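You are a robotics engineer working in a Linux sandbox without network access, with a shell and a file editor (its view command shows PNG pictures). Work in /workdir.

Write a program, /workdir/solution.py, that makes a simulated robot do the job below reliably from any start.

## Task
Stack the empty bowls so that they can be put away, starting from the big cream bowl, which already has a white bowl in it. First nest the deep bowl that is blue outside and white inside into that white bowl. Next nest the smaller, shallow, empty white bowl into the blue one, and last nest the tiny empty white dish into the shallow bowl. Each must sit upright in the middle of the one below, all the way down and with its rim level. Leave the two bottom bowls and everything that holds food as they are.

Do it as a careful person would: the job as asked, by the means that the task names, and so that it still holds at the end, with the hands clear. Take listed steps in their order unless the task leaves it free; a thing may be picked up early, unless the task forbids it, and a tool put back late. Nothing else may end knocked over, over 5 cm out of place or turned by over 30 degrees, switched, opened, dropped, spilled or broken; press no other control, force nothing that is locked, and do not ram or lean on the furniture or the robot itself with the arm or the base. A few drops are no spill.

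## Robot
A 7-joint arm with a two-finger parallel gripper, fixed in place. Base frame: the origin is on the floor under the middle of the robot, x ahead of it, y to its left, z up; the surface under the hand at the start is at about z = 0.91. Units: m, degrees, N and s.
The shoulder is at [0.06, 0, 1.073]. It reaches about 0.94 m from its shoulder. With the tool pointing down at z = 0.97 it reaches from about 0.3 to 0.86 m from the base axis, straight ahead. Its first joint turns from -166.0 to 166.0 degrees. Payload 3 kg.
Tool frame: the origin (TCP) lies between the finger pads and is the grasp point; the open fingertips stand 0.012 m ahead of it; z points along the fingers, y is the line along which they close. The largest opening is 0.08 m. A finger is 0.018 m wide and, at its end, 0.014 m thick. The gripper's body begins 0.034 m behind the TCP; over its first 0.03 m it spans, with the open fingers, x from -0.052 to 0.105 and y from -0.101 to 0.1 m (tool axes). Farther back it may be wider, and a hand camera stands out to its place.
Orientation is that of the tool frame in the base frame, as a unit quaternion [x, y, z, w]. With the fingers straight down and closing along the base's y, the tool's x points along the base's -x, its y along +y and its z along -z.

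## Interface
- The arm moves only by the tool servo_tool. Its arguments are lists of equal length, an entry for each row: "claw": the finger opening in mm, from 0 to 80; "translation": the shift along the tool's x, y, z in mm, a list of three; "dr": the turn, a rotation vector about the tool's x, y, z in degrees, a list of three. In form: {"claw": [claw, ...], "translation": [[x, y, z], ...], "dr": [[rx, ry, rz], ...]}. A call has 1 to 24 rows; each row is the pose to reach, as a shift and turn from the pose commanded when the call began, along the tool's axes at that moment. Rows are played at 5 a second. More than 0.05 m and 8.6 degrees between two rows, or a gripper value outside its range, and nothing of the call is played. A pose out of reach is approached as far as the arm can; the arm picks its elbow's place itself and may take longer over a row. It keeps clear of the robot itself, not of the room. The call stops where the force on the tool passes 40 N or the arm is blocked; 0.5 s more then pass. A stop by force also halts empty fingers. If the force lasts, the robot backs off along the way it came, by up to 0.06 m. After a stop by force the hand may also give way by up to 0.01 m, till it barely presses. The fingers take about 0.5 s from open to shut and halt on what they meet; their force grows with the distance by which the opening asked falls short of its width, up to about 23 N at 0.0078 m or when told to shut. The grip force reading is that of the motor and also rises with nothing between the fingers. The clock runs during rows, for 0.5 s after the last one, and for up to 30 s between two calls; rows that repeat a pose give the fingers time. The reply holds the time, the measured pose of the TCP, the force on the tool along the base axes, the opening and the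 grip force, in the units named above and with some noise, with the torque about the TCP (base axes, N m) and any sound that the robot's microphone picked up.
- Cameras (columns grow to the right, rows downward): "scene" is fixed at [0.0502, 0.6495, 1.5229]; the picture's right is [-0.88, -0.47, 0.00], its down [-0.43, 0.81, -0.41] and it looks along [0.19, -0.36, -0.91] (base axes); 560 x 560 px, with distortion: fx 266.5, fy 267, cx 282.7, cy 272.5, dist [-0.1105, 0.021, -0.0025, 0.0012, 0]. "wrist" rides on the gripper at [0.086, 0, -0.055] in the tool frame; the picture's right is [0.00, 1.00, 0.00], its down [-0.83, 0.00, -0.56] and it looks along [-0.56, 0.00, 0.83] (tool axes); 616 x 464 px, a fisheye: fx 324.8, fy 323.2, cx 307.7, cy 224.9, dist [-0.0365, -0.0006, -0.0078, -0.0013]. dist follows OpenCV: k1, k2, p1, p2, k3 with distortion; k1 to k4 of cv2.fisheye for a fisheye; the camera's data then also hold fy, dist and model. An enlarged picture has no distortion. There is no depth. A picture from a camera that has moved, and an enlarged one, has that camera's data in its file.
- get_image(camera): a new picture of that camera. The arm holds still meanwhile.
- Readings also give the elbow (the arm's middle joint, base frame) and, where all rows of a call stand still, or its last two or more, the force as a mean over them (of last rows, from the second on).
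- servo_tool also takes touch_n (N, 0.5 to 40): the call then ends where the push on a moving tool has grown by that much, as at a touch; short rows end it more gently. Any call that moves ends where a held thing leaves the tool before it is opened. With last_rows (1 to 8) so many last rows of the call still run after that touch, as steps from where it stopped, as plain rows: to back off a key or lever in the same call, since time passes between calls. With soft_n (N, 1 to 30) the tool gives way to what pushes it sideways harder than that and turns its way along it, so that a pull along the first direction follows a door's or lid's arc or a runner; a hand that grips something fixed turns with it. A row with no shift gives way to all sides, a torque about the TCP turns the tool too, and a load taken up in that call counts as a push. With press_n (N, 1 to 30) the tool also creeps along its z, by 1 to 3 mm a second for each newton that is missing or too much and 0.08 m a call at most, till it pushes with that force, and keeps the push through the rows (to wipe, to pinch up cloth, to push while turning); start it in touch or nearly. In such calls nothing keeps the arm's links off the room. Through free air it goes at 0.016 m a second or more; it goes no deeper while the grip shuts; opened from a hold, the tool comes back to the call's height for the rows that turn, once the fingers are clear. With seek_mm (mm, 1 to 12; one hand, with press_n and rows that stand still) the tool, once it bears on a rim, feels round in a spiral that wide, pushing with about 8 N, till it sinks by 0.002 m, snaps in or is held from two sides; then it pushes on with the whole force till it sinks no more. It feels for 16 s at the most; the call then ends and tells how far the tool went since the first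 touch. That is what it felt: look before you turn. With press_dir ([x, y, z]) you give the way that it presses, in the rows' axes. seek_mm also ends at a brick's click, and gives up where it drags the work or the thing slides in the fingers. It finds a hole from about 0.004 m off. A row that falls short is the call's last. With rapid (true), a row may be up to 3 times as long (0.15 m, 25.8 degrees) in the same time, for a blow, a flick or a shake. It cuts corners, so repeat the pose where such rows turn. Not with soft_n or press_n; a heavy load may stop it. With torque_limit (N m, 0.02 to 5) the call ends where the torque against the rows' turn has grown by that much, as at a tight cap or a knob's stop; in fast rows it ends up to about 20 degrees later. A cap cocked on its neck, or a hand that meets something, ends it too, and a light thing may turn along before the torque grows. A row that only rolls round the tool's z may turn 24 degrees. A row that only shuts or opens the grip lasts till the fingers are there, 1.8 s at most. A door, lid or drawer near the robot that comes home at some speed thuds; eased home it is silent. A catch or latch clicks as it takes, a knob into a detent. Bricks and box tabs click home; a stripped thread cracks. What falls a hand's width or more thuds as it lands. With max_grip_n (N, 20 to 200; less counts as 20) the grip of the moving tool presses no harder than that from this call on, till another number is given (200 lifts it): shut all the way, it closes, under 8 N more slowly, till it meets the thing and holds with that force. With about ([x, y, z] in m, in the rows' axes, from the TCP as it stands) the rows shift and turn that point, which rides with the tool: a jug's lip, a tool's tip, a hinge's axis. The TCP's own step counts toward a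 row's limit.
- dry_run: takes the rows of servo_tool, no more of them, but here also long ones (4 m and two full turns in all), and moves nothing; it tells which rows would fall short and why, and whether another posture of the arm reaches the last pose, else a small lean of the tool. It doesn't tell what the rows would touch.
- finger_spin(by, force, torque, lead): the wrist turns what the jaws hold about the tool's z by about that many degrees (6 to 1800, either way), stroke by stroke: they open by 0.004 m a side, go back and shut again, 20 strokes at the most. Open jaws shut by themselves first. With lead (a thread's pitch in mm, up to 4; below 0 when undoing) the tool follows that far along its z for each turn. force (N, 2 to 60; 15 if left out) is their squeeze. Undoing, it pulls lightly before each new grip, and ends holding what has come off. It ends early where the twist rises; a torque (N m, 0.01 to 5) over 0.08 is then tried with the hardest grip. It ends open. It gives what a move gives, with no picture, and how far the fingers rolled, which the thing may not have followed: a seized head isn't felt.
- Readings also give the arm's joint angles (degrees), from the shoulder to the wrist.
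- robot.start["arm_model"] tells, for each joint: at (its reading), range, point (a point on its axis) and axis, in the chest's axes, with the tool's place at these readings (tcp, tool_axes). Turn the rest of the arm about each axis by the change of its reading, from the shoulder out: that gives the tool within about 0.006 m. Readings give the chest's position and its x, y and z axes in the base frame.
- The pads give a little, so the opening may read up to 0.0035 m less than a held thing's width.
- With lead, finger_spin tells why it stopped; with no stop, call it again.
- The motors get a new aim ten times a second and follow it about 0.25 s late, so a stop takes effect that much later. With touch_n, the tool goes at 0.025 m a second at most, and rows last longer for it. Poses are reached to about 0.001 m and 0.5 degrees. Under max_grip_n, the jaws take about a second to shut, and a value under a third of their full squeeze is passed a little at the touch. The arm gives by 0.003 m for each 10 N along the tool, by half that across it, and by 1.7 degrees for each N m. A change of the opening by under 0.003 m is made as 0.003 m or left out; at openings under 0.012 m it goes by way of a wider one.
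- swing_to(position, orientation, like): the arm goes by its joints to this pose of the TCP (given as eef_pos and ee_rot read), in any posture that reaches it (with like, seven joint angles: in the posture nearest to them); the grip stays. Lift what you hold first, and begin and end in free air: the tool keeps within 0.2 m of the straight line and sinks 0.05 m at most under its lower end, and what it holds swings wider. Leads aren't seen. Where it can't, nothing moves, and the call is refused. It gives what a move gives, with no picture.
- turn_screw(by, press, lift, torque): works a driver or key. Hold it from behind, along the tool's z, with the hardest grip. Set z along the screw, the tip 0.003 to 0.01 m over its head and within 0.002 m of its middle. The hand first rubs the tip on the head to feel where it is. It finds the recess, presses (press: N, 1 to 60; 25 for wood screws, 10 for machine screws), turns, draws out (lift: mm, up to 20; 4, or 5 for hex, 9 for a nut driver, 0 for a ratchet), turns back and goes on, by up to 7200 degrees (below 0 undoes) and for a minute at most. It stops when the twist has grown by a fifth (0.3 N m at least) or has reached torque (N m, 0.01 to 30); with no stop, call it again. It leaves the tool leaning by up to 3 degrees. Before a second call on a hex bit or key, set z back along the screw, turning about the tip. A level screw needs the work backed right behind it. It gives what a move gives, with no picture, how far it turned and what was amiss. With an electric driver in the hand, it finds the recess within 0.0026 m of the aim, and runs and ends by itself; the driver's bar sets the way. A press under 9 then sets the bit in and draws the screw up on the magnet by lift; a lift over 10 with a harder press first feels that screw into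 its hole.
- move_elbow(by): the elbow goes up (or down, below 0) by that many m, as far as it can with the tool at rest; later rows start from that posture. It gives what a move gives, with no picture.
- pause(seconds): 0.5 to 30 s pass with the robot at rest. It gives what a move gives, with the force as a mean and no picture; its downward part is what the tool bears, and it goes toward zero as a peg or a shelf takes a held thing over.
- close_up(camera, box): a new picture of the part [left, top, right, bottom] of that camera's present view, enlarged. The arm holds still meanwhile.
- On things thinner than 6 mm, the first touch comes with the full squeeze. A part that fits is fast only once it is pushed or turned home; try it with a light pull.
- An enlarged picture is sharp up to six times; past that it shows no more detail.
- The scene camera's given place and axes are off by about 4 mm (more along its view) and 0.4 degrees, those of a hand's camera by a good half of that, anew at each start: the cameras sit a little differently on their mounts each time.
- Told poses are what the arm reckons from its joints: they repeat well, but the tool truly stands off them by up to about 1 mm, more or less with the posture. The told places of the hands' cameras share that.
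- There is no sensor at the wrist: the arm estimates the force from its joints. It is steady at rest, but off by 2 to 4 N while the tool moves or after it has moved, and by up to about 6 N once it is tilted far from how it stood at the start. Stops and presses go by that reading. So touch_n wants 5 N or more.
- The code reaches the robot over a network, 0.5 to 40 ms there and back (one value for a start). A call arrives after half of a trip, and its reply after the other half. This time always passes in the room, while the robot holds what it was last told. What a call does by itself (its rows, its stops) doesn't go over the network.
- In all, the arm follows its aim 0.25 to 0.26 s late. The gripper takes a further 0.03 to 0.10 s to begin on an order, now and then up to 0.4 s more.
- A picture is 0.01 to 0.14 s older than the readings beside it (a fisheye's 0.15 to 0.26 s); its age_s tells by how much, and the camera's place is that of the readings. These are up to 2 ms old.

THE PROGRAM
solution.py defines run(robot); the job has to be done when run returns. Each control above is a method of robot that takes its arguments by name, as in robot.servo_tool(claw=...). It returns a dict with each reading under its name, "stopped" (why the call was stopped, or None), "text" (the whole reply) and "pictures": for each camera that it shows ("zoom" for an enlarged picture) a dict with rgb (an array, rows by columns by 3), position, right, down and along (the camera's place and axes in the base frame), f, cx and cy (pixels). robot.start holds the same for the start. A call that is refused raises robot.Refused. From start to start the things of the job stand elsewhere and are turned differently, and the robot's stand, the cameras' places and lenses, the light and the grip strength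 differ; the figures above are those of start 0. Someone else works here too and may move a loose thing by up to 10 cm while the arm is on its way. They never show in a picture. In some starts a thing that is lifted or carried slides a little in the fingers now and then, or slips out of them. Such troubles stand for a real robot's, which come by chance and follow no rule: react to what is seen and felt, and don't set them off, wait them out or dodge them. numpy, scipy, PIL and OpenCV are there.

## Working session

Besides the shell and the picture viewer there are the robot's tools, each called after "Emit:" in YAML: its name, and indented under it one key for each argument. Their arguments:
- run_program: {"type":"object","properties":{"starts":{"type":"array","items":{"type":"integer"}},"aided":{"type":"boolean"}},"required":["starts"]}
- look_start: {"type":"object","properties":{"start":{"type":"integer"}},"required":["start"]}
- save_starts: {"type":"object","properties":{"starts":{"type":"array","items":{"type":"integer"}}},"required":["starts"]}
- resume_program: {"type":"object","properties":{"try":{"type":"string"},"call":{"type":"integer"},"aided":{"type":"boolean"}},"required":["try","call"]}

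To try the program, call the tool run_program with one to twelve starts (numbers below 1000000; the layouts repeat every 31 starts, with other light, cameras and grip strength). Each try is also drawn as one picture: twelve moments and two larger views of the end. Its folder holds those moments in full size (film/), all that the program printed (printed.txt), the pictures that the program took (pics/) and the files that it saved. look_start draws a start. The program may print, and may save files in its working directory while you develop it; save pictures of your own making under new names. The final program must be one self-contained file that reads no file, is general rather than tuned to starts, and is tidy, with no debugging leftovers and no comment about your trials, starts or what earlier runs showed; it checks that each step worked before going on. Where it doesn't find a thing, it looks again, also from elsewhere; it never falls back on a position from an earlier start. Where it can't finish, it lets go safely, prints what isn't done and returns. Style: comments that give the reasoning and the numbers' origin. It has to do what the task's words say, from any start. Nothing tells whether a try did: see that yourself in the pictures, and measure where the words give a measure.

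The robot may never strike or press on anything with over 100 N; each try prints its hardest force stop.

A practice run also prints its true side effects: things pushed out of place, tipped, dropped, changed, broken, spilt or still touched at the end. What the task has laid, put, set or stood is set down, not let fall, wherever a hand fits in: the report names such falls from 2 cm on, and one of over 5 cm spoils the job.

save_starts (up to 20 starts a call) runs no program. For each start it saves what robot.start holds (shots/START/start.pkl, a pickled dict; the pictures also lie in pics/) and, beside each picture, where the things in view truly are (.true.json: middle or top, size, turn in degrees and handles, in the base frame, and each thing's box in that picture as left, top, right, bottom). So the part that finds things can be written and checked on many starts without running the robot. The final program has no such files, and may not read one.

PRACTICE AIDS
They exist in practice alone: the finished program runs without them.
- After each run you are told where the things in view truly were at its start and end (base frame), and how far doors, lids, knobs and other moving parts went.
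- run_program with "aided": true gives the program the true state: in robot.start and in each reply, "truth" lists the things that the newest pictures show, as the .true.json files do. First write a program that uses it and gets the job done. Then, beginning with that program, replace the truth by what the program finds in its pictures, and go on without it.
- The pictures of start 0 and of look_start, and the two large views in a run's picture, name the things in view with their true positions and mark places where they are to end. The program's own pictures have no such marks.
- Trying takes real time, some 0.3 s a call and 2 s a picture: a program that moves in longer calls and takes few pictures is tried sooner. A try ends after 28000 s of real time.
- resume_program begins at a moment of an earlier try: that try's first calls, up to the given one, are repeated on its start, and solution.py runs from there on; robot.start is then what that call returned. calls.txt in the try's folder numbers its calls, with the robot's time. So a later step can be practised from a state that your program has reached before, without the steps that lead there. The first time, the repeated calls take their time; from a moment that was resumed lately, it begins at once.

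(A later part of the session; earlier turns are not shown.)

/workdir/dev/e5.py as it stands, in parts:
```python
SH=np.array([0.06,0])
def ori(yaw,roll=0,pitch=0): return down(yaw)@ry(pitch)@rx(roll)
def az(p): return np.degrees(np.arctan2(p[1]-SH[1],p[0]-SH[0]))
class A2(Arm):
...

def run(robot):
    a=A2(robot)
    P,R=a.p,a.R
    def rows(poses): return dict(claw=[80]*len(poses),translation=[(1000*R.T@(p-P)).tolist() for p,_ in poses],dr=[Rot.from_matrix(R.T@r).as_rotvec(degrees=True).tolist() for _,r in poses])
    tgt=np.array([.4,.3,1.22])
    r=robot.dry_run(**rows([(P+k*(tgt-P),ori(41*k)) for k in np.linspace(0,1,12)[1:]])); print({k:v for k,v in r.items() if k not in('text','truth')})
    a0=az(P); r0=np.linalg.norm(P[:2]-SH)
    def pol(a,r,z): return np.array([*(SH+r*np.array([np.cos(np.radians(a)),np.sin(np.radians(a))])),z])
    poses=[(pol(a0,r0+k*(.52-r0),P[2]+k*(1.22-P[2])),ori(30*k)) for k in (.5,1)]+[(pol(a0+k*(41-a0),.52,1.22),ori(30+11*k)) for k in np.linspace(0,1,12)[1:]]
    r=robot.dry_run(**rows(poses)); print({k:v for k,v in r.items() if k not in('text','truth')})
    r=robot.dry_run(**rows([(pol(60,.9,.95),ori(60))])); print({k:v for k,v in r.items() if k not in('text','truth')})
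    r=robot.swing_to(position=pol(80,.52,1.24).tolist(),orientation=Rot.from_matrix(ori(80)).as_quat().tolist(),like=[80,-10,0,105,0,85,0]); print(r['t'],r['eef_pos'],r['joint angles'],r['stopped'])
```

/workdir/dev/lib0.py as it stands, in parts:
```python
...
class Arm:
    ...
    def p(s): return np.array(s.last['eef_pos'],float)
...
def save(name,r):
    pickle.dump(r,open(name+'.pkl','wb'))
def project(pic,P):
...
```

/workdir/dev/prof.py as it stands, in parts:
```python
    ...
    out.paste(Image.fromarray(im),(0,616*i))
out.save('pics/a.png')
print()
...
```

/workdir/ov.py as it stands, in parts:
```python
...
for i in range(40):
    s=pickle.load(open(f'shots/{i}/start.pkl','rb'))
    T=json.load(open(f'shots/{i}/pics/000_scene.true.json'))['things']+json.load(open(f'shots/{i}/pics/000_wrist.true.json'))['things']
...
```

Emit:
run_program:
  starts: [15,27]

```text
start 15: the program crashed; ended at 0 s after 4 calls; force stops 0; side effects: none; picture: runs/008_start15/film.png
truly, at the start (base frame, m): cereal bowl middle [0.082, 0.549, 0.944], turned 19.0 degrees; rice bowl top [0.382, 0.382, 0.926], turned -45.0 degrees; small white bowl middle [0.17, 0.711, 0.931], turned -45.0 degrees; rice bowl top [0.082, 0.549, 0.918], turned 19.0 degrees; sauce dish middle [0.278, 0.608, 0.923], turned -146.0 degrees; white bowl top [0.17, 0.711, 0.916], turned -45.0 degrees; spring onion piece middle [-0.307, 0.523, 0.954], turned 22.0 degrees; spring onion piece middle [-0.322, 0.523, 0.955], turned 28.0 degrees; ginger slice middle [-0.34, 0.508, 0.952], turned -45.0 degrees; garlic clove middle [-0.362, 0.495, 0.954], turned -114.0 degrees; front right burner knob middle [-0.213, 0.442, 0.866], turned to 180.0 degrees (shut 0.0, open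 270.0); spring onion piece middle [-0.342, 0.529, 0.956], turned -164.0 degrees; rear right burner knob middle [-0.296, 0.359, 0.866], turned to 0.0 degrees (shut 0.0, open 270.0); clay pot middle [-0.354, 0.566, 0.993], turned -45.0 degrees; spring onion piece middle [-0.394, 0.507, 0.959], turned 140.0 degrees; ginger slice middle [-0.407, 0.493, 0.963], turned -56.0 degrees
truly, at the end (base frame, m): cereal bowl middle [0.082, 0.549, 0.944], turned 19.0 degrees; rice bowl top [0.382, 0.382, 0.926], turned -45.0 degrees; small white bowl middle [0.17, 0.711, 0.931], turned -45.0 degrees; rice bowl top [0.082, 0.549, 0.918], turned 19.0 degrees; sauce dish middle [0.278, 0.608, 0.923], turned -146.0 degrees; white bowl top [0.17, 0.711, 0.916], turned -45.0 degrees; spring onion piece middle [-0.307, 0.523, 0.954], turned 22.0 degrees; spring onion piece middle [-0.322, 0.523, 0.955], turned 28.0 degrees; ginger slice middle [-0.34, 0.508, 0.952], turned -45.0 degrees; garlic clove middle [-0.362, 0.495, 0.954], turned -114.0 degrees; front right burner knob middle [-0.213, 0.442, 0.866], turned to 180.0 degrees (shut 0.0, open 270.0); spring onion piece middle [-0.342, 0.529, 0.956], turned -164.0 degrees; rear right burner knob middle [-0.296, 0.359, 0.866], turned to 0.0 degrees (shut 0.0, open 270.0); clay pot middle [-0.354, 0.566, 0.993], turned -45.0 degrees; spring onion piece middle [-0.394, 0.507, 0.959], turned 140.0 degrees; ginger slice middle [-0.407, 0.493, 0.963], turned -56.0 degrees
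truly, parts that move: front right burner knob turns from 0 (shut) to 270 (open) degrees: 180 at the start, 180 to 180 on the way, 180 at the end; rear right burner knob turns from 0 (shut) to 270 (open) degrees: 0 at the start, 0 to 0 on the way, 0 at the end
{'stopped': None, 'would fall short': "row 3, 4, 5, 6, 7, 8, 9, 10, 11 (row 3: the arm would meet the robot's body; short by 0.033 m and 3.0 degrees; another posture of the arm reaches the last pose)", 'pictures': {}}
{'stopped': None, 'would fall short': "row 5, 6, 7, 8, 9, 10, 11, 12, 13 (row 5: the arm would meet the robot's body; short by 0.051 m and 0.0 degrees; another posture of the arm reaches the last pose)", 'pictures': {}}
{'stopped': None, 'would fall short': "row 1 (row 1: the arm would meet the robot's body; short by 0.723 m and 51.0 degrees; no clear posture reaches the last pose from here)", 'pictures': {}}
Traceback (most recent call last):
  File "solution.py", line 82, in run
    r=robot.swing_to(position=pol(80,.52,1.24).tolist(),orientation=Rot.from_matrix(ori(80)).as_quat().tolist(),like=[80,-10,0,105,0,85,0]); print(r['t'],r['eef_pos'],r['joint angles'],r['stopped'])
Refused: it found no way there; nothing moved

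start 27: the program ran to its end; ended at 3 s after 4 calls; force stops 0; side effects: none; picture: runs/008_start27/film.png
truly, at the start (base frame, m): cereal bowl middle [0.07, 0.555, 0.944], turned -144.0 degrees; rice bowl top [0.346, 0.417, 0.926], turned -45.0 degrees; small white bowl middle [0.135, 0.746, 0.931], turned -45.0 degrees; rice bowl top [0.07, 0.555, 0.918], turned -144.0 degrees; sauce dish middle [0.3, 0.673, 0.923], turned 142.0 degrees; white bowl top [0.135, 0.746, 0.916], turned -45.0 degrees; spring onion piece middle [-0.343, 0.559, 0.954], turned 22.0 degrees; clay pot middle [-0.389, 0.601, 0.993], turned -45.0 degrees; spring onion piece middle [-0.358, 0.558, 0.955], turned 28.0 degrees; peeled chestnut middle [-0.112, 0.742, 0.963], turned -159.0 degrees; peeled chestnut middle [-0.123, 0.764, 0.973], turned 136.0 degrees; ginger slice middle [-0.375, 0.544, 0.952], turned -45.0 degrees; spring onion piece middle [-0.377, 0.564, 0.956], turned -164.0 degrees; ginger slice middle [-0.345, 0.657, 0.953], turned -47.0 degrees; spring onion piece middle [-0.367, 0.606, 0.953], turned 148.0 degrees; peeled chestnut middle [-0.146, 0.781, 0.973], turned 82.0 degrees
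truly, at the end (base frame, m): cereal bowl middle [0.07, 0.555, 0.944], turned -144.0 degrees; rice bowl top [0.346, 0.417, 0.926], turned -45.0 degrees; small white bowl middle [0.135, 0.746, 0.931], turned -45.0 degrees; rice bowl top [0.07, 0.555, 0.918], turned -144.0 degrees; sauce dish middle [0.3, 0.673, 0.923], turned 142.0 degrees; white bowl top [0.135, 0.746, 0.916], turned -45.0 degrees; serving bowl middle [0.346, 0.417, 0.96], turned -45.0 degrees; cereal bowl middle [0.346, 0.417, 0.952], turned -45.0 degrees; lid middle [-0.01, 0.881, 1.163], turned -42.0 degrees; peeled chestnut middle [-0.067, 0.777, 0.962], turned -152.0 degrees; peeled chestnut middle [-0.087, 0.746, 0.952], turned -143.0 degrees; peeled chestnut middle [-0.112, 0.742, 0.963], turned -159.0 degrees; peeled chestnut middle [-0.09, 0.772, 0.966], turned -50.0 degrees; teaspoon middle [0.112, 0.839, 0.95], turned 7.0 degrees
{'stopped': None, 'every row is in reach': '', 'pictures': {}}
{'stopped': None, 'every row is in reach': '', 'pictures': {}}
{'stopped': None, 'would fall short': 'row 1 (row 1: the arm is stretched; short by 0.163 m and 12.0 degrees; no clear posture reaches the last pose from here)', 'pictures': {}}
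3.4 [0.1507, 0.5122, 1.2398] [80.8, -7.0, -0.8, 101.8, -0.1, 85.4, 0.2] None
```

```bash
cd /workdir; python3 - <<'E'
import pickle,sys,numpy as np,cv2
sys.path.insert(0,'dev')
from lib0 import *
from PIL import Image
im=Image.new('RGB',(560*3,560*2))
for j,i in enumerate([15,16,7,4,9,10]):
    s=pickle.load(open(f'shots/{i}/start.pkl','rb')); p=s['pictures']['scene']; a=p['rgb'].copy()
    for (x,y),c in [((-.14,.2),(255,0,0)),((-.14,.14),(0,255,0))]:
        uv=project(p,[[x,y,z] for z in np.linspace(.75,1.45,15)])
        for q in uv: cv2.circle(a,tuple(q.astype(int)),2,c,-1)
    cv2.putText(a,str(i),(5,20),0,.7,(255,255,0))
    im.paste(Image.fromarray(a),(560*(j%3),560*(j//3)))
im.save('pics/a.png')
E
```

```text
(no output)
```

View /workdir/pics/a.png

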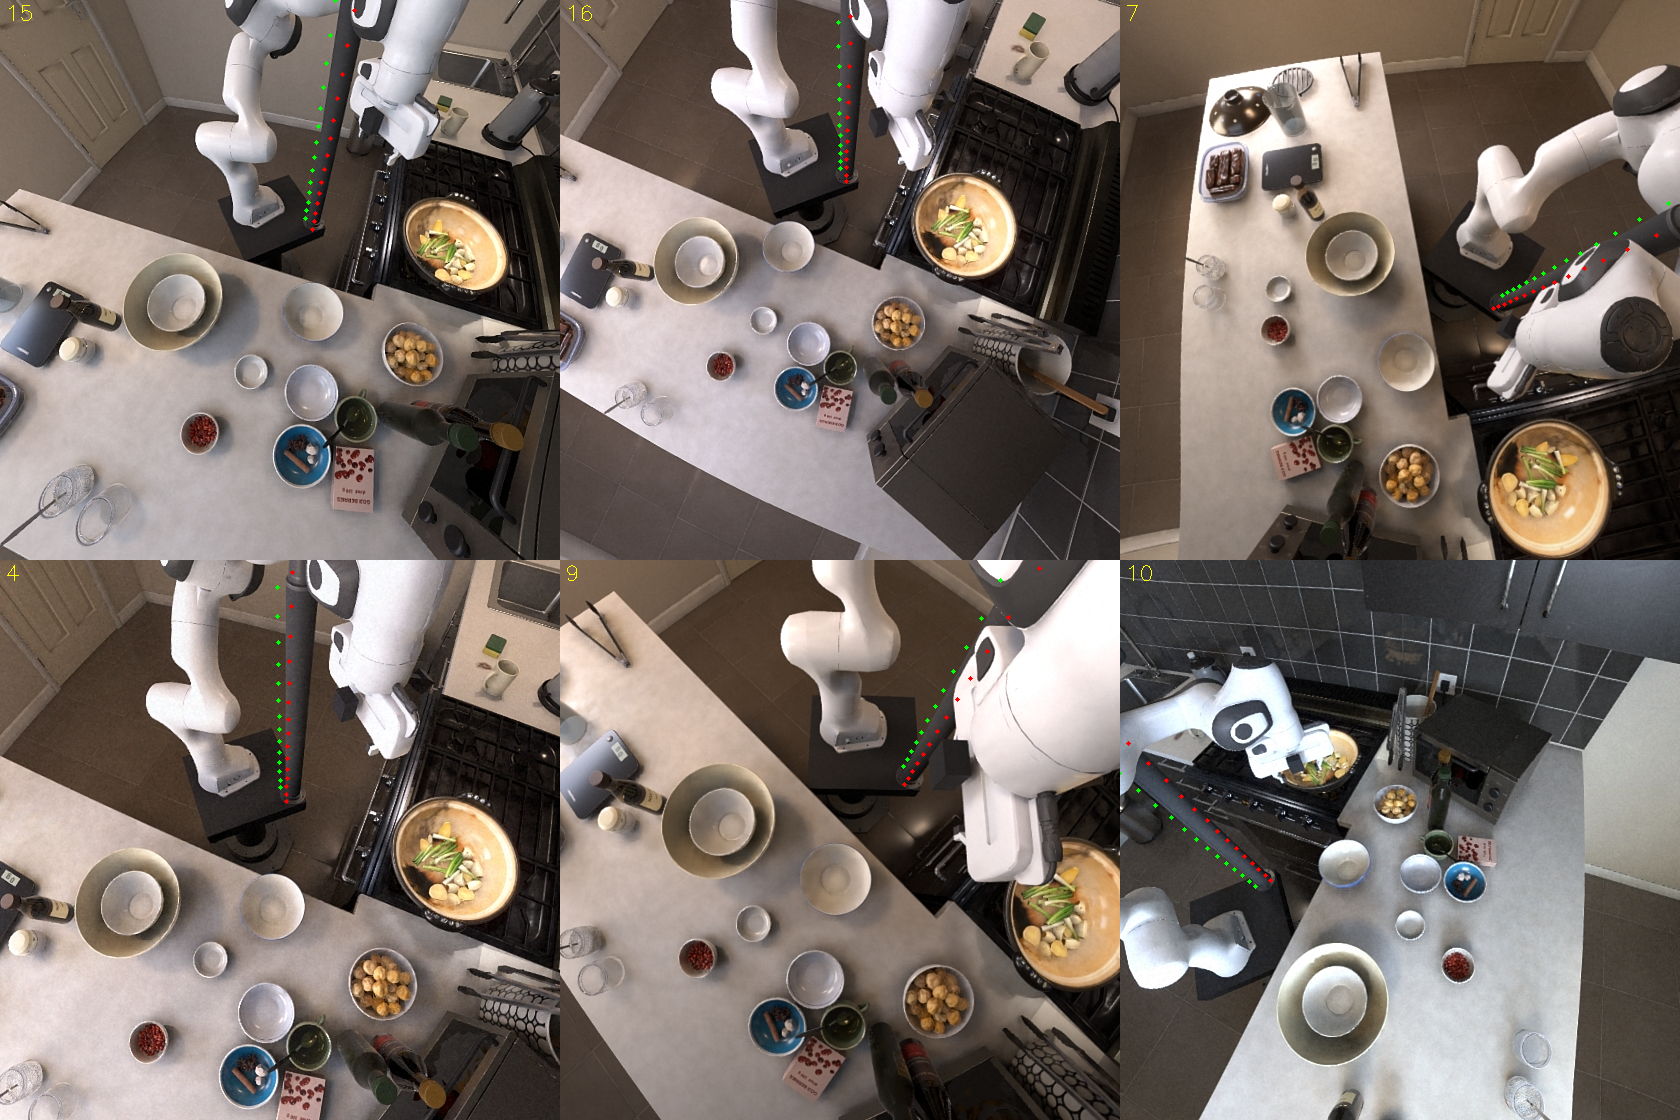

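```bash
cd /workdir; python3 - <<'E'
import pickle,sys,numpy as np,cv2
sys.path.insert(0,'dev')
from lib0 import *
from PIL import Image
for i in [15,16,7,4,9,10,3,27,25]:
    s=pickle.load(open(f'shots/{i}/start.pkl','rb')); m=s['arm_model']; P=np.array(m['point'])+[0,0,1.073]
    e,w=P[3],P[4]; t=(0.19-e[1])/(w[1]-e[1]); print(i,'elbow',e.round(3),'wrist',w.round(3),'at y=.19',(e+t*(w-e)).round(3))
im=Image.new('RGB',(560*3,560))
for j,i in enumerate([25,27,32]):
    s=pickle.load(open(f'shots/{i}/start.pkl','rb')); p=s['pictures']['scene']; a=p['rgb'].copy()
    for (x,y),c in [((-.15,.19),(255,0,0))]:
        uv=project(p,[[x,y,z] for z in np.arange(.8,1.85,.1)])
        for q in uv: cv2.circle(a,tuple(q.astype(int)),2,c,-1)
    im.paste(Image.fromarray(a),(560*(j%3),560*(j//3)))
im.save('pics/a.png')
E
```

```text
15 elbow [-0.11  -0.127  1.321] wrist [-0.164  0.25   1.418] at y=.19 [-0.155  0.19   1.402]
16 elbow [-0.086 -0.091  1.35 ] wrist [-0.163  0.286  1.43 ] at y=.19 [-0.143  0.19   1.41 ]
7 elbow [-0.121 -0.106  1.323] wrist [-0.132  0.281  1.385] at y=.19 [-0.129  0.19   1.371]
4 elbow [-0.079 -0.085  1.356] wrist [-0.181  0.274  1.48 ] at y=.19 [-0.157  0.19   1.451]
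9 elbow [ 0.031 -0.06   1.393] wrist [-0.066  0.316  1.456] at y=.19 [-0.034  0.19   1.435]
10 elbow [0.036 0.031 1.397] wrist [-0.131  0.387  1.385] at y=.19 [-0.039  0.19   1.392]
3 elbow [-0.011  0.007  1.392] wrist [-0.027  0.396  1.441] at y=.19 [-0.018  0.19   1.415]
27 elbow [0.01  0.102 1.379] wrist [-0.133  0.453  1.483] at y=.19 [-0.026  0.19   1.405]
25 elbow [-0.013 -0.085  1.38 ] wrist [0.01  0.297 1.464] at y=.19 [0.003 0.19  1.441]
```

View /workdir/pics/a.png

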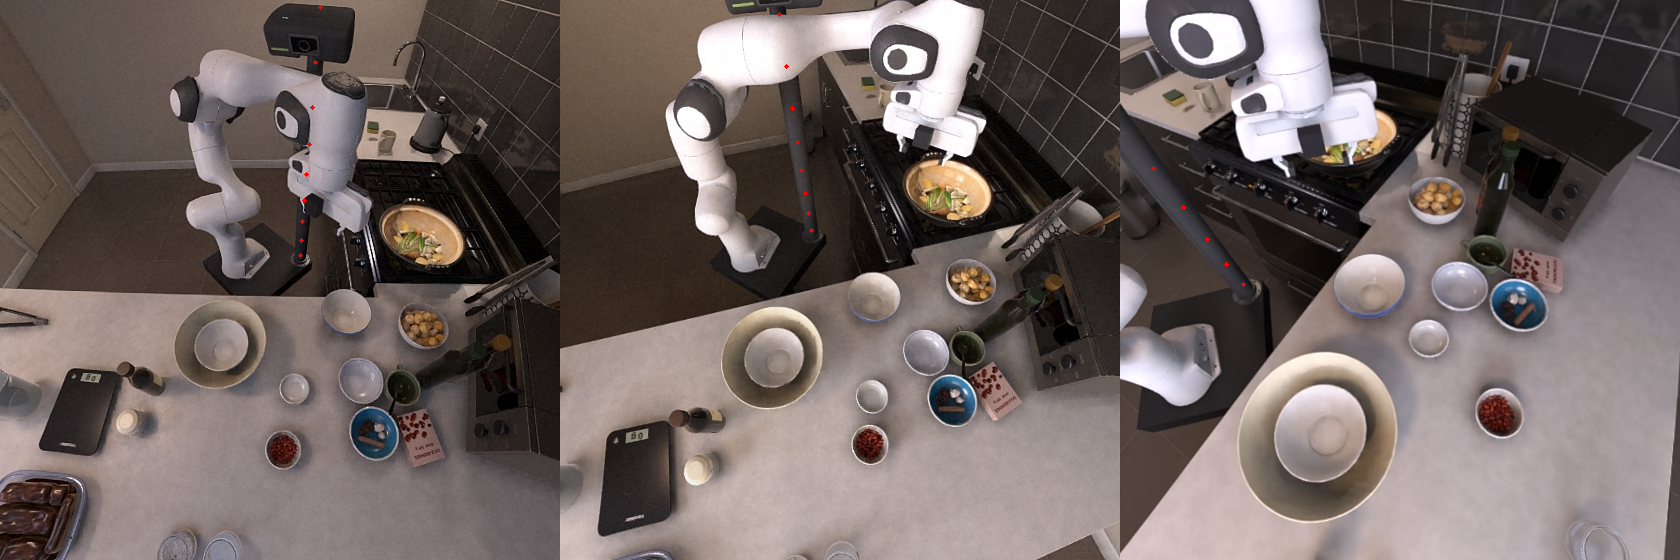

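```bash
cd /workdir; python3 - <<'E'
s=open('dev/e4.py').read()
s=s[:s.index("def run(robot)")]
s+='''
def pol(a,r,z): return np.array([*(SH+r*np.array([np.cos(np.radians(a)),np.sin(np.radians(a))])),z])
def run(robot):
    a=A2(robot)
    P,R=a.p,a.R
    def rows(poses): return dict(claw=[80]*len(poses),translation=[(1000*R.T@(p-P)).tolist() for p,_ in poses],dr=[Rot.from_matrix(R.T@r).as_rotvec(degrees=True).tolist() for _,r in poses])
    a0=az(P); r0=np.linalg.norm(P[:2]-SH)
    for out in (140,160):
      for (r,z,pitch) in ((.33,1.8,-90),(.25,1.85,-120),(.4,1.78,-90)):
        W=np.array([(a0,r0,P[2],0,0),(out,.42,1.3,out-80,0),(out,.45,1.5,out-20,-45),(out,r,z,out,pitch),(110,r,z,110,pitch),(70,r,z,70,pitch),(70,.5,1.5,70,-45),(70,.5,1.25,70,0)])
        poses=[]
        for w0,w1 in zip(W,W[1:]):
            for k in (1/3,2/3,1):
                w=w0+k*(w1-w0); poses.append((pol(*w[:3]),ori(w[3],0,w[4])))
        try: t=robot.dry_run(**rows(poses))['text']
        except robot.Refused as e: t=str(e)
        print(out,r,z,pitch,t[:30],t[t.find('('):][:110])
'''
open('dev/e5.py','w').write(s)
E
cat dev/lib0.py dev/e5.py > solution.py
```

```text
(no output)
```

Emit:
run_program:
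  starts: [15,4]
  aided: true

```text
start 15: the program ran to its end; ended at 0 s after 6 calls; force stops 0; side effects: none; picture: runs/009_start15/film.png
truly, at the start (base frame, m): cereal bowl middle [0.082, 0.549, 0.944], turned 19.0 degrees; rice bowl top [0.382, 0.382, 0.926], turned -45.0 degrees; small white bowl middle [0.17, 0.711, 0.931], turned -45.0 degrees; rice bowl top [0.082, 0.549, 0.918], turned 19.0 degrees; sauce dish middle [0.278, 0.608, 0.923], turned -146.0 degrees; white bowl top [0.17, 0.711, 0.916], turned -45.0 degrees; spring onion piece middle [-0.307, 0.523, 0.954], turned 22.0 degrees; spring onion piece middle [-0.322, 0.523, 0.955], turned 28.0 degrees; ginger slice middle [-0.34, 0.508, 0.952], turned -45.0 degrees; garlic clove middle [-0.362, 0.495, 0.954], turned -114.0 degrees; front right burner knob middle [-0.213, 0.442, 0.866], turned to 180.0 degrees (shut 0.0, open 270.0); spring onion piece middle [-0.342, 0.529, 0.956], turned -164.0 degrees; rear right burner knob middle [-0.296, 0.359, 0.866], turned to 0.0 degrees (shut 0.0, open 270.0); clay pot middle [-0.354, 0.566, 0.993], turned -45.0 degrees; spring onion piece middle [-0.394, 0.507, 0.959], turned 140.0 degrees; ginger slice middle [-0.407, 0.493, 0.963], turned -56.0 degrees
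truly, at the end (base frame, m): cereal bowl middle [0.082, 0.549, 0.944], turned 19.0 degrees; rice bowl top [0.382, 0.382, 0.926], turned -45.0 degrees; small white bowl middle [0.17, 0.711, 0.931], turned -45.0 degrees; rice bowl top [0.082, 0.549, 0.918], turned 19.0 degrees; sauce dish middle [0.278, 0.608, 0.923], turned -146.0 degrees; white bowl top [0.17, 0.711, 0.916], turned -45.0 degrees; spring onion piece middle [-0.307, 0.523, 0.954], turned 22.0 degrees; spring onion piece middle [-0.322, 0.523, 0.955], turned 28.0 degrees; ginger slice middle [-0.34, 0.508, 0.952], turned -45.0 degrees; garlic clove middle [-0.362, 0.495, 0.954], turned -114.0 degrees; front right burner knob middle [-0.213, 0.442, 0.866], turned to 180.0 degrees (shut 0.0, open 270.0); spring onion piece middle [-0.342, 0.529, 0.956], turned -164.0 degrees; rear right burner knob middle [-0.296, 0.359, 0.866], turned to 0.0 degrees (shut 0.0, open 270.0); clay pot middle [-0.354, 0.566, 0.993], turned -45.0 degrees; spring onion piece middle [-0.394, 0.507, 0.959], turned 140.0 degrees; ginger slice middle [-0.407, 0.493, 0.963], turned -56.0 degrees
truly, parts that move: front right burner knob turns from 0 (shut) to 270 (open) degrees: 180 at the start, 180 to 180 on the way, 180 at the end; rear right burner knob turns from 0 (shut) to 270 (open) degrees: 0 at the start, 0 to 0 on the way, 0 at the end
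140 0.33 1.8 -90 would fall short: row 1, 2, 3, (row 1: the arm would meet the robot's body; short by 0.032 m and 13.0 degrees; another posture of the arm rea
140 0.25 1.85 -120 would fall short: row 1, 2, 3, (row 1: the arm would meet the robot's body; short by 0.032 m and 13.0 degrees; another posture of the arm rea
140 0.4 1.78 -90 would fall short: row 1, 2, 3, (row 1: the arm would meet the robot's body; short by 0.032 m and 13.0 degrees; another posture of the arm rea
160 0.33 1.8 -90 would fall short: row 1, 2, 3, (row 1: the arm would meet the robot's body; short by 0.067 m and 19.0 degrees; another posture of the arm rea
160 0.25 1.85 -120 would fall short: row 1, 2, 3, (row 1: the arm would meet the robot's body; short by 0.067 m and 19.0 degrees; another posture of the arm rea
160 0.4 1.78 -90 would fall short: row 1, 2, 3, (row 1: the arm would meet the robot's body; short by 0.067 m and 19.0 degrees; another posture of the arm rea

start 4: the program ran to its end; ended at 0 s after 6 calls; force stops 0; side effects: none; picture: runs/009_start4/film.png
truly, at the start (base frame, m): cereal bowl middle [0.042, 0.54, 0.944], turned -64.0 degrees; rice bowl top [0.346, 0.417, 0.926], turned -45.0 degrees; small white bowl middle [0.135, 0.746, 0.931], turned -45.0 degrees; rice bowl top [0.042, 0.54, 0.918], turned -64.0 degrees; sauce dish middle [0.218, 0.598, 0.923], turned -16.0 degrees; white bowl top [0.135, 0.746, 0.916], turned -45.0 degrees; spring onion piece middle [-0.343, 0.559, 0.954], turned 22.0 degrees; spring onion piece middle [-0.358, 0.558, 0.955], turned 28.0 degrees; ginger slice middle [-0.375, 0.544, 0.952], turned -45.0 degrees; garlic clove middle [-0.398, 0.53, 0.954], turned -114.0 degrees; spring onion piece middle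 [-0.377, 0.564, 0.956], turned -164.0 degrees; clay pot middle [-0.389, 0.601, 0.993], turned -45.0 degrees; front right burner knob middle [-0.248, 0.477, 0.866], turned to 180.0 degrees (shut 0.0, open 270.0); spring onion piece middle [-0.43, 0.542, 0.959], turned 140.0 degrees; ginger slice middle [-0.443, 0.529, 0.963], turned -56.0 degrees; rear right burner knob middle [-0.331, 0.394, 0.866], turned to 0.0 degrees (shut 0.0, open 270.0)
truly, at the end (base frame, m): cereal bowl middle [0.042, 0.54, 0.944], turned -64.0 degrees; rice bowl top [0.346, 0.417, 0.926], turned -45.0 degrees; small white bowl middle [0.135, 0.746, 0.931], turned -45.0 degrees; rice bowl top [0.042, 0.54, 0.918], turned -64.0 degrees; sauce dish middle [0.218, 0.598, 0.923], turned -16.0 degrees; white bowl top [0.135, 0.746, 0.916], turned -45.0 degrees; spring onion piece middle [-0.343, 0.559, 0.954], turned 22.0 degrees; spring onion piece middle [-0.358, 0.558, 0.955], turned 28.0 degrees; ginger slice middle [-0.375, 0.544, 0.952], turned -45.0 degrees; garlic clove middle [-0.398, 0.53, 0.954], turned -114.0 degrees; spring onion piece middle [-0.377, 0.564, 0.956], turned -164.0 degrees; clay pot middle [-0.389, 0.601, 0.993], turned -45.0 degrees; front right burner knob middle [-0.248, 0.477, 0.866], turned to 180.0 degrees (shut 0.0, open 270.0); spring onion piece middle [-0.43, 0.542, 0.959], turned 140.0 degrees; ginger slice middle [-0.443, 0.529, 0.963], turned -56.0 degrees; rear right burner knob middle [-0.331, 0.394, 0.866], turned to 0.0 degrees (shut 0.0, open 270.0)
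truly, parts that move: front right burner knob turns from 0 (shut) to 270 (open) degrees: 180 at the start, 180 to 180 on the way, 180 at the end; rear right burner knob turns from 0 (shut) to 270 (open) degrees: 0 at the start, 0 to 0 on the way, 0 at the end
140 0.33 1.8 -90 would fall short: row 5, 6, 7, (row 5: the arm would meet the robot's body; short by 0.015 m and 6.0 degrees; another posture of the arm reac
140 0.25 1.85 -120 would fall short: row 5, 6, 7, (row 5: the arm would meet the robot's body; short by 0.015 m and 6.0 degrees; another posture of the arm reac
140 0.4 1.78 -90 would fall short: row 5, 6, 7, (row 5: the arm would meet the robot's body; short by 0.015 m and 6.0 degrees; another posture of the arm reac
160 0.33 1.8 -90 every row is in reach h
160 0.25 1.85 -120 would fall short: row 7, 8, 9, (row 7: the arm would meet the robot's body; short by 0.027 m and 5.0 degrees; another posture of the arm reac
160 0.4 1.78 -90 would fall short: row 13 (row  (row 13: the arm would meet the robot's body; short by 0.007 m and 1.0 degrees; another posture of the arm rea
```

```bash
cd /workdir; python3 - <<'E'
s=open('dev/e4.py').read()
s=s[:s.index("def run(robot)")]
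s+='''
def pol(a,r,z): return np.array([*(SH+r*np.array([np.cos(np.radians(a)),np.sin(np.radians(a))])),z])
def run(robot):
    a=Arm(robot); log=[]
    def go(p,R):
        for k in range(6):
            d=a.R.T@(p-a.p); w=Rot.from_matrix(a.R.T@R).as_rotvec(degrees=True)
            n=max(1,int(np.ceil(max(np.linalg.norm(d)/.03,np.linalg.norm(w)/6)))); f=np.arange(1,min(n,24)+1)/n
            a.last=robot.servo_tool(claw=[80]*len(f),translation=(np.outer(f,d)*1000).tolist(),dr=np.outer(f,w).tolist())
            t=a.last['text']; short='out of reach' in t
            if short or n<=24: break
        print(a.last['eef_pos'],a.last['joint angles'],t[t.find('(row'):][8:45] if short else 'ok',a.last['stopped']); log.append((short,a.last['joint angles']))
    P=a.p
    go(pol(124,.55,1.25),ori(0)); go(pol(90,.55,1.25),ori(0)); robot.get_image(camera='scene')
    a.last=robot.move_elbow(by=.1); print(a.last['joint angles'],a.last['text'][-120:])
    go(pol(80,.55,1.25),ori(0))
    go(pol(124,.55,1.25),ori(40)); go(pol(150,.55,1.3),ori(90));robot.get_image(camera='scene'); go(pol(150,.35,1.3),ori(120)); robot.get_image(camera='scene')
    go(pol(100,.35,1.3),ori(100));robot.get_image(camera='scene')
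    pickle.dump(log,open('log.pkl','wb'))
'''
open('dev/e5.py','w').write(s)
E
cat dev/lib0.py dev/e5.py > solution.py
```

```text
(no output)
```

Emit:
run_program:
  starts: [15]
  aided: true

```text
start 15: the program ran to its end; ended at 13 s after 12 calls; force stops 0; side effects: none; picture: runs/010_start15/film.png
truly, at the start (base frame, m): cereal bowl middle [0.082, 0.549, 0.944], turned 19.0 degrees; rice bowl top [0.382, 0.382, 0.926], turned -45.0 degrees; small white bowl middle [0.17, 0.711, 0.931], turned -45.0 degrees; rice bowl top [0.082, 0.549, 0.918], turned 19.0 degrees; sauce dish middle [0.278, 0.608, 0.923], turned -146.0 degrees; white bowl top [0.17, 0.711, 0.916], turned -45.0 degrees; spring onion piece middle [-0.307, 0.523, 0.954], turned 22.0 degrees; spring onion piece middle [-0.322, 0.523, 0.955], turned 28.0 degrees; ginger slice middle [-0.34, 0.508, 0.952], turned -45.0 degrees; garlic clove middle [-0.362, 0.495, 0.954], turned -114.0 degrees; front right burner knob middle [-0.213, 0.442, 0.866], turned to 180.0 degrees (shut 0.0, open 270.0); spring onion piece middle [-0.342, 0.529, 0.956], turned -164.0 degrees; rear right burner knob middle [-0.296, 0.359, 0.866], turned to 0.0 degrees (shut 0.0, open 270.0); clay pot middle [-0.354, 0.566, 0.993], turned -45.0 degrees; spring onion piece middle [-0.394, 0.507, 0.959], turned 140.0 degrees; ginger slice middle [-0.407, 0.493, 0.963], turned -56.0 degrees
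truly, at the end (base frame, m): cereal bowl middle [0.082, 0.549, 0.944], turned 19.0 degrees; rice bowl top [0.382, 0.382, 0.926], turned -45.0 degrees; small white bowl middle [0.17, 0.711, 0.931], turned -45.0 degrees; rice bowl top [0.082, 0.549, 0.918], turned 19.0 degrees; sauce dish middle [0.278, 0.608, 0.923], turned -146.0 degrees; white bowl top [0.17, 0.711, 0.916], turned -45.0 degrees; oven dial middle [-0.392, 0.262, 0.866], turned to 0.0 degrees (shut 0.0, open 270.0)
truly, parts that move: front right burner knob turns from 0 (shut) to 270 (open) degrees: 180 at the start, 180 to 180 on the way, 180 at the end; rear right burner knob turns from 0 (shut) to 270 (open) degrees: 0 at the start, 0 to 0 on the way, 0 at the end; oven dial turns from 0 (shut) to 270 (open) degrees: 0 at the start, 0 to 0 on the way, 0 at the end
[-0.2474, 0.4558, 1.2498] [13.5, -53.3, 67.3, 89.6, 51.0, 108.3, 89.6] ok None
[-0.1256, 0.4929, 1.2504] [-7.4, -71.1, 54.1, 92.6, 65.6, 122.7, 66.5] the arm would meet the robot's body;  None
[-7.3, -71.1, 54.1, 92.6, 65.6, 122.7, 66.6] e arm can: row 1
chest position: [-0.0003, -0.0, 1.0732]
chest axes: [[1.0, 0.0, 0.0], [0.0, 1.0, 0.0], [0.0, 0.0, 1.0]]
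[-0.1258, 0.4928, 1.2504] [-7.3, -71.1, 54.1, 92.6, 65.6, 122.7, 66.6] the arm would meet the robot's body;  None
[-0.2481, 0.4561, 1.2497] [3.1, -70.1, 56.1, 87.9, 67.6, 122.3, 42.6] ok None
[-0.4156, 0.2751, 1.3008] [23.3, -65.6, 53.8, 77.2, 69.0, 128.2, 20.6] ok None
[-0.2935, 0.2033, 1.2996] [41.0, -72.2, 41.2, 103.5, 53.7, 128.8, -14.8] the arm would meet the robot's body;  None
[-0.2936, 0.2034, 1.2995] [40.9, -72.2, 41.3, 103.4, 53.7, 128.8, -14.8] the arm would meet the robot's body;  None
```

```bash
cd /workdir; cat > dev/fk.py <<'E'
import pickle,numpy as np
from scipy.spatial.transform import Rotation as Rot
m=pickle.load(open('/workdir/shots/0/start.pkl','rb'))['arm_model']
def fk(q):
    R=np.eye(3); t=np.zeros(3); pts=[]; ax=[]
    for i in range(7):
        p=np.array(m['point'][i]); a=np.array(m['axis'][i]); a=a/np.linalg.norm(a)
        pts.append(R@p+t); ax.append(R@a)
        Q=Rot.from_rotvec(a*np.radians(q[i]-m['at'][i])).as_matrix()
        t=t+R@(p-Q@p); R=R@Q
    pts.append(R@np.array(m['tcp'])+t)
    return np.array(pts)+[0,0,1.073],np.array(ax),R@np.array(m['tool_axes']).T
if __name__=='__main__':
    np.set_printoptions(precision=3,suppress=True)
    def d(a,b,c):
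        t=np.clip((c-a[:2])@(b-a)[:2]/((b-a)[:2]@(b-a)[:2]),0,1); p=a+t*(b-a); return round(np.linalg.norm(p[:2]-c),3),round(t,2),p
    for tag,q in [('start15',[53.2,-49.5,47.1,123.4,34.0,94.3,91.0]),('ok',[13.5,-53.3,67.3,89.6,51.0,108.3,89.6]),('blk',[-7.4,-71.1,54.1,92.6,65.6,122.7,66.5]),('ok',[3.1,-70.1,56.1,87.9,67.6,122.3,42.6]),('ok',[23.3,-65.6,53.8,77.2,69.0,128.2,20.6]),('blk',[41.0,-72.2,41.2,103.5,53.7,128.8,-14.8]),('blk4',[34.2,-59.8,43.9,125.5,39.7,103.3,59.6])]:
        P,A,R=fk(q); print(tag,'elbow',P[3],'wrist',P[4],'tcp',P[7],'fore',*d(P[3],P[4],np.array([-.15,.195])))
E
python3 dev/fk.py; python3 - <<'E'
import glob
from PIL import Image
fs=sorted(glob.glob('/workdir/runs/010_start15/pics/*scene.png'))[1:]
im=Image.new('RGB',(560*3,560))
for j,f in enumerate(fs[:3]): im.paste(Image.open(f),(560*j,0))
im.save('/workdir/pics/a.png')
E
```

```text
start15 elbow [-0.111 -0.127  1.321] wrist [-0.163  0.25   1.418] tcp [-0.165  0.338  1.211] fore 0.006 0.85 [-0.156  0.194  1.403]
ok elbow [-0.186  0.019  1.287] wrist [-0.249  0.368  1.457] tcp [-0.248  0.456  1.25 ] fore 0.066 0.47 [-0.215  0.183  1.367]
blk elbow [-0.212  0.103  1.221] wrist [-0.16   0.412  1.457] tcp [-0.125  0.493  1.25 ] fore 0.046 0.32 [-0.195  0.203  1.297]
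ok elbow [-0.225  0.053  1.224] wrist [-0.26   0.368  1.456] tcp [-0.249  0.456  1.25 ] fore 0.09 0.42 [-0.24   0.185  1.321]
ok elbow [-0.212 -0.045  1.248] wrist [-0.384  0.194  1.508] tcp [-0.416  0.276  1.301] fore 0.191 0.54 [-0.305  0.083  1.387]
blk elbow [-0.188 -0.144  1.229] wrist [-0.283  0.116  1.507] tcp [-0.293  0.204  1.3  ] fore 0.155 1.0 [-0.283  0.116  1.507]
blk4 elbow [-0.173 -0.089  1.283] wrist [-0.094  0.267  1.429] tcp [-0.071  0.348  1.221] fore 0.039 0.78 [-0.112  0.187  1.397]
```

View /workdir/pics/a.png

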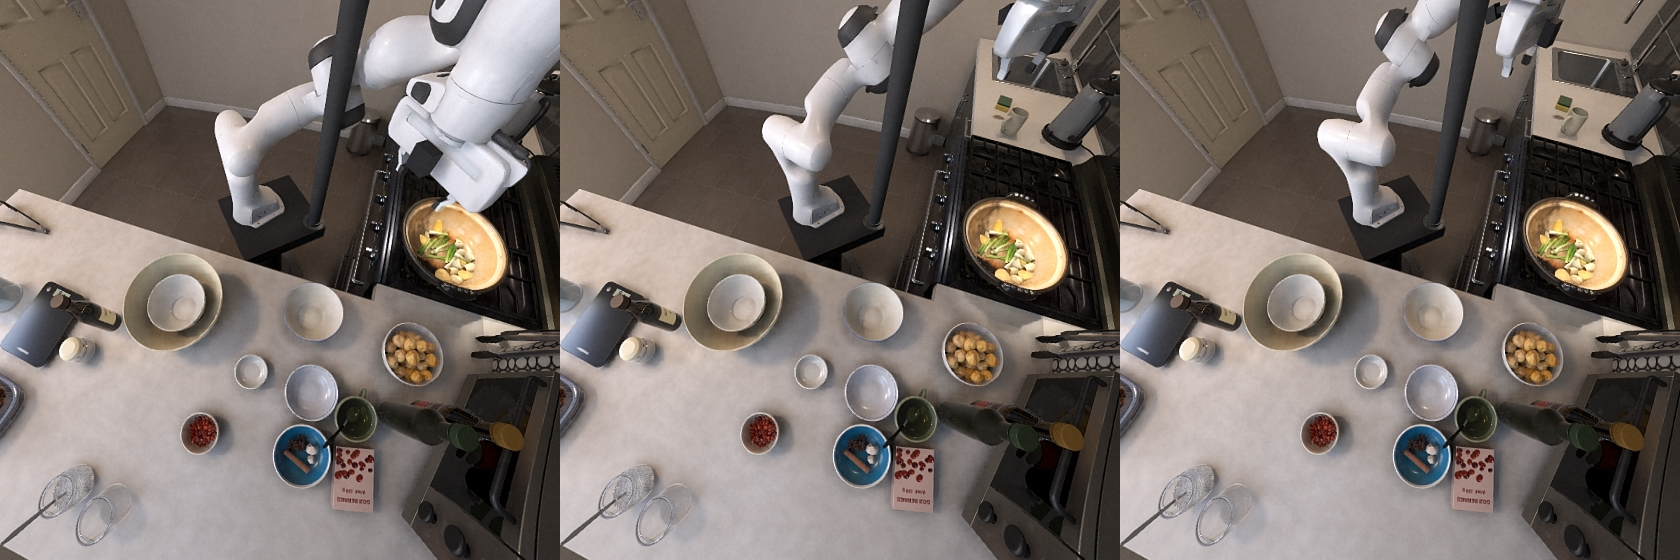

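```bash
cd /workdir
python3 - <<'E'
s=open('dev/e4.py').read()
s=s[:s.index("def run(robot)")]
s+='''
def pol(a,r,z): return np.array([*(SH+r*np.array([np.cos(np.radians(a)),np.sin(np.radians(a))])),z])
def run(robot):
    a=A2(robot)
    P,R=a.p,a.R
    def rows(poses): return dict(claw=[80]*len(poses),translation=[(1000*R.T@(p-P)).tolist() for p,_ in poses],dr=[Rot.from_matrix(R.T@r).as_rotvec(degrees=True).tolist() for _,r in poses])
    a0=az(P); r0=np.linalg.norm(P[:2]-SH); good=[]; out_=[]
    for r1 in (.5,.55):
     for out in (160,175):
      for (r,z,pitch) in ((.33,1.8,-90),(.28,1.8,-90),(.3,1.87,-105)):
        W=np.array([(a0,r0,P[2],0,0),(a0,r1,1.28,0,0),(out,.5,1.32,out-70,0),(out,.45,1.55,out-20,-45),(out,r,z,out,pitch),(110,r,z,110,pitch),(70,r,z,70,pitch),(70,.5,1.5,70,-45),(70,.5,1.25,70,0)])
        poses=[]
        for w0,w1 in zip(W,W[1:]):
            for k in (1/3,2/3,1):
                w=w0+k*(w1-w0); poses.append((pol(*w[:3]),ori(w[3],0,w[4])))
        try: t=robot.dry_run(**rows(poses))['text']
        except robot.Refused as e: t=str(e)
        out_.append('ok' if 'every' in t else t[t.find('(')+5:][:24])
        if 'every' in t: good.append(W)
    print(out_)
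    if good:
        W=good[0]
        for w0,w1 in zip(W,W[1:]):
            P,R=a.p,a.R
            poses=[(pol(*w[:3]),ori(w[3],0,w[4])) for w in np.linspace(w0,w1,15)[1:]]
            a.last=robot.servo_tool(**rows(poses)); print(a.last['joint angles'],'out of' in a.last['text'],a.last['stopped'])
'''
open('dev/e5.py','w').write(s)
E
cat dev/lib0.py dev/e5.py > solution.py
```

```text
(no output)
```

Emit:
run_program:
  starts: [15,7]
  aided: true

```text
start 15: the program ran to its end; ended at 28 s after 20 calls; force stops 0; side effects: none; picture: runs/011_start15/film.png
truly, at the start (base frame, m): cereal bowl middle [0.082, 0.549, 0.944], turned 19.0 degrees; rice bowl top [0.382, 0.382, 0.926], turned -45.0 degrees; small white bowl middle [0.17, 0.711, 0.931], turned -45.0 degrees; rice bowl top [0.082, 0.549, 0.918], turned 19.0 degrees; sauce dish middle [0.278, 0.608, 0.923], turned -146.0 degrees; white bowl top [0.17, 0.711, 0.916], turned -45.0 degrees; spring onion piece middle [-0.307, 0.523, 0.954], turned 22.0 degrees; spring onion piece middle [-0.322, 0.523, 0.955], turned 28.0 degrees; ginger slice middle [-0.34, 0.508, 0.952], turned -45.0 degrees; garlic clove middle [-0.362, 0.495, 0.954], turned -114.0 degrees; front right burner knob middle [-0.213, 0.442, 0.866], turned to 180.0 degrees (shut 0.0, open 270.0); spring onion piece middle [-0.342, 0.529, 0.956], turned -164.0 degrees; rear right burner knob middle [-0.296, 0.359, 0.866], turned to 0.0 degrees (shut 0.0, open 270.0); clay pot middle [-0.354, 0.566, 0.993], turned -45.0 degrees; spring onion piece middle [-0.394, 0.507, 0.959], turned 140.0 degrees; ginger slice middle [-0.407, 0.493, 0.963], turned -56.0 degrees
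truly, at the end (base frame, m): cereal bowl middle [0.082, 0.549, 0.944], turned 19.0 degrees; rice bowl top [0.382, 0.382, 0.926], turned -45.0 degrees; small white bowl middle [0.17, 0.711, 0.931], turned -45.0 degrees; rice bowl top [0.082, 0.549, 0.918], turned 19.0 degrees; sauce dish middle [0.278, 0.608, 0.923], turned -146.0 degrees; white bowl top [0.17, 0.711, 0.916], turned -45.0 degrees; serving bowl middle [0.382, 0.382, 0.96], turned -45.0 degrees; cereal bowl middle [0.382, 0.382, 0.952], turned -45.0 degrees; lid middle [0.592, 0.327, 1.093], turned -45.0 degrees; lid middle [0.025, 0.846, 1.163], turned -42.0 degrees; goji berry dish middle [0.435, 0.683, 0.928], turned -45.0 degrees
truly, parts that move: front right burner knob turns from 0 (shut) to 270 (open) degrees: 180 at the start, 180 to 180 on the way, 180 at the end; rear right burner knob turns from 0 (shut) to 270 (open) degrees: 0 at the start, 0 to 0 on the way, 0 at the end
['2: the arm would meet th', '2: the arm would meet th', '2: the arm would meet th', '2: the arm would meet th', '2: the arm would meet th', '2: the arm would meet th', 'ok', 'ok', 'ok', 'ok', 'ok', 'ok']
[7.7, -55.9, 63.9, 83.2, 55.3, 115.4, 88.3] False None
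[49.6, -53.7, 57.2, 85.2, 50.6, 119.0, 32.9] False None
[68.3, -51.6, 34.3, 85.9, 52.5, 90.4, -14.7] False None
[79.9, -40.3, 17.6, 72.6, 75.4, 68.3, -28.4] False None
[53.4, -36.0, 16.4, 74.0, 53.7, 57.0, -23.8] False None
[30.7, -33.9, 13.1, 75.6, 37.4, 50.4, -17.7] False None
[30.2, -27.9, 25.5, 96.8, 22.5, 64.0, -13.5] False None
[29.1, -13.5, 35.7, 104.1, 7.8, 87.2, -6.6] False None

start 7: the program ran to its end; ended at 28 s after 20 calls; force stops 0; side effects: none; picture: runs/011_start7/film.png
truly, at the start (base frame, m): cereal bowl middle [0.015, 0.525, 0.944], turned -143.0 degrees; rice bowl top [0.311, 0.382, 0.926], turned -45.0 degrees; small white bowl middle [0.099, 0.711, 0.931], turned -45.0 degrees; rice bowl top [0.015, 0.525, 0.918], turned -143.0 degrees; sauce dish middle [0.444, 0.588, 0.923], turned 125.0 degrees; white bowl top [0.099, 0.711, 0.916], turned -45.0 degrees; front right burner knob middle [-0.284, 0.442, 0.866], turned to 180.0 degrees (shut 0.0, open 270.0); spring onion piece middle [-0.378, 0.523, 0.954], turned 22.0 degrees; spring onion piece middle [-0.393, 0.523, 0.955], turned 28.0 degrees; ginger slice middle [-0.411, 0.508, 0.952], turned -45.0 degrees; rear right burner knob middle [-0.366, 0.359, 0.866], turned to 0.0 degrees (shut 0.0, open 270.0); spring onion piece middle [-0.412, 0.529, 0.956], turned -164.0 degrees; garlic clove middle [-0.433, 0.495, 0.954], turned -114.0 degrees; peeled chestnut middle [-0.147, 0.707, 0.963], turned -159.0 degrees; peeled chestnut middle [-0.17, 0.698, 0.944], turned 141.0 degrees; clay pot middle [-0.424, 0.566, 0.993], turned -45.0 degrees
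truly, at the end (base frame, m): cereal bowl middle [0.015, 0.525, 0.944], turned -143.0 degrees; rice bowl top [0.311, 0.382, 0.926], turned -45.0 degrees; small white bowl middle [0.099, 0.711, 0.931], turned -45.0 degrees; rice bowl top [0.015, 0.525, 0.918], turned -143.0 degrees; sauce dish middle [0.444, 0.588, 0.923], turned 125.0 degrees; white bowl top [0.099, 0.711, 0.916], turned -45.0 degrees; serving bowl middle [0.311, 0.382, 0.96], turned -45.0 degrees; cereal bowl middle [0.311, 0.382, 0.952], turned -45.0 degrees; lid middle [0.522, 0.327, 1.093], turned -45.0 degrees; goji berry dish middle [0.364, 0.683, 0.928], turned -45.0 degrees; soy sauce bottle middle [0.522, 0.327, 1.004], turned -45.0 degrees
truly, parts that move: front right burner knob turns from 0 (shut) to 270 (open) degrees: 180 at the start, 180 to 180 on the way, 180 at the end; rear right burner knob turns from 0 (shut) to 270 (open) degrees: 0 at the start, 0 to 0 on the way, 0 at the end
['ok', 'ok', 'ok', '19: the arm would meet t', '20: the arm would meet t', '20: the arm would meet t', 'ok', '20: the arm would meet t', '20: the arm would meet t', 'ok', '20: the arm would meet t', '20: the arm would meet t']
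[2.6, -66.0, 52.8, 92.7, 59.3, 122.2, 72.5] False None
[40.3, -64.3, 50.1, 83.9, 61.9, 128.2, 26.9] False None
[53.3, -58.5, 30.1, 83.9, 67.0, 101.2, -19.2] False None
[63.6, -43.4, 16.2, 72.0, 90.5, 77.7, -29.4] False None
[34.6, -39.3, 17.7, 72.7, 71.2, 65.7, -28.0] False None
[13.4, -36.1, 16.4, 74.4, 54.2, 56.6, -24.3] False None
[27.3, -28.7, 27.1, 96.7, 24.1, 64.7, -14.4] False None
[26.1, -13.8, 38.3, 103.9, 8.6, 87.2, -7.0] False None
```

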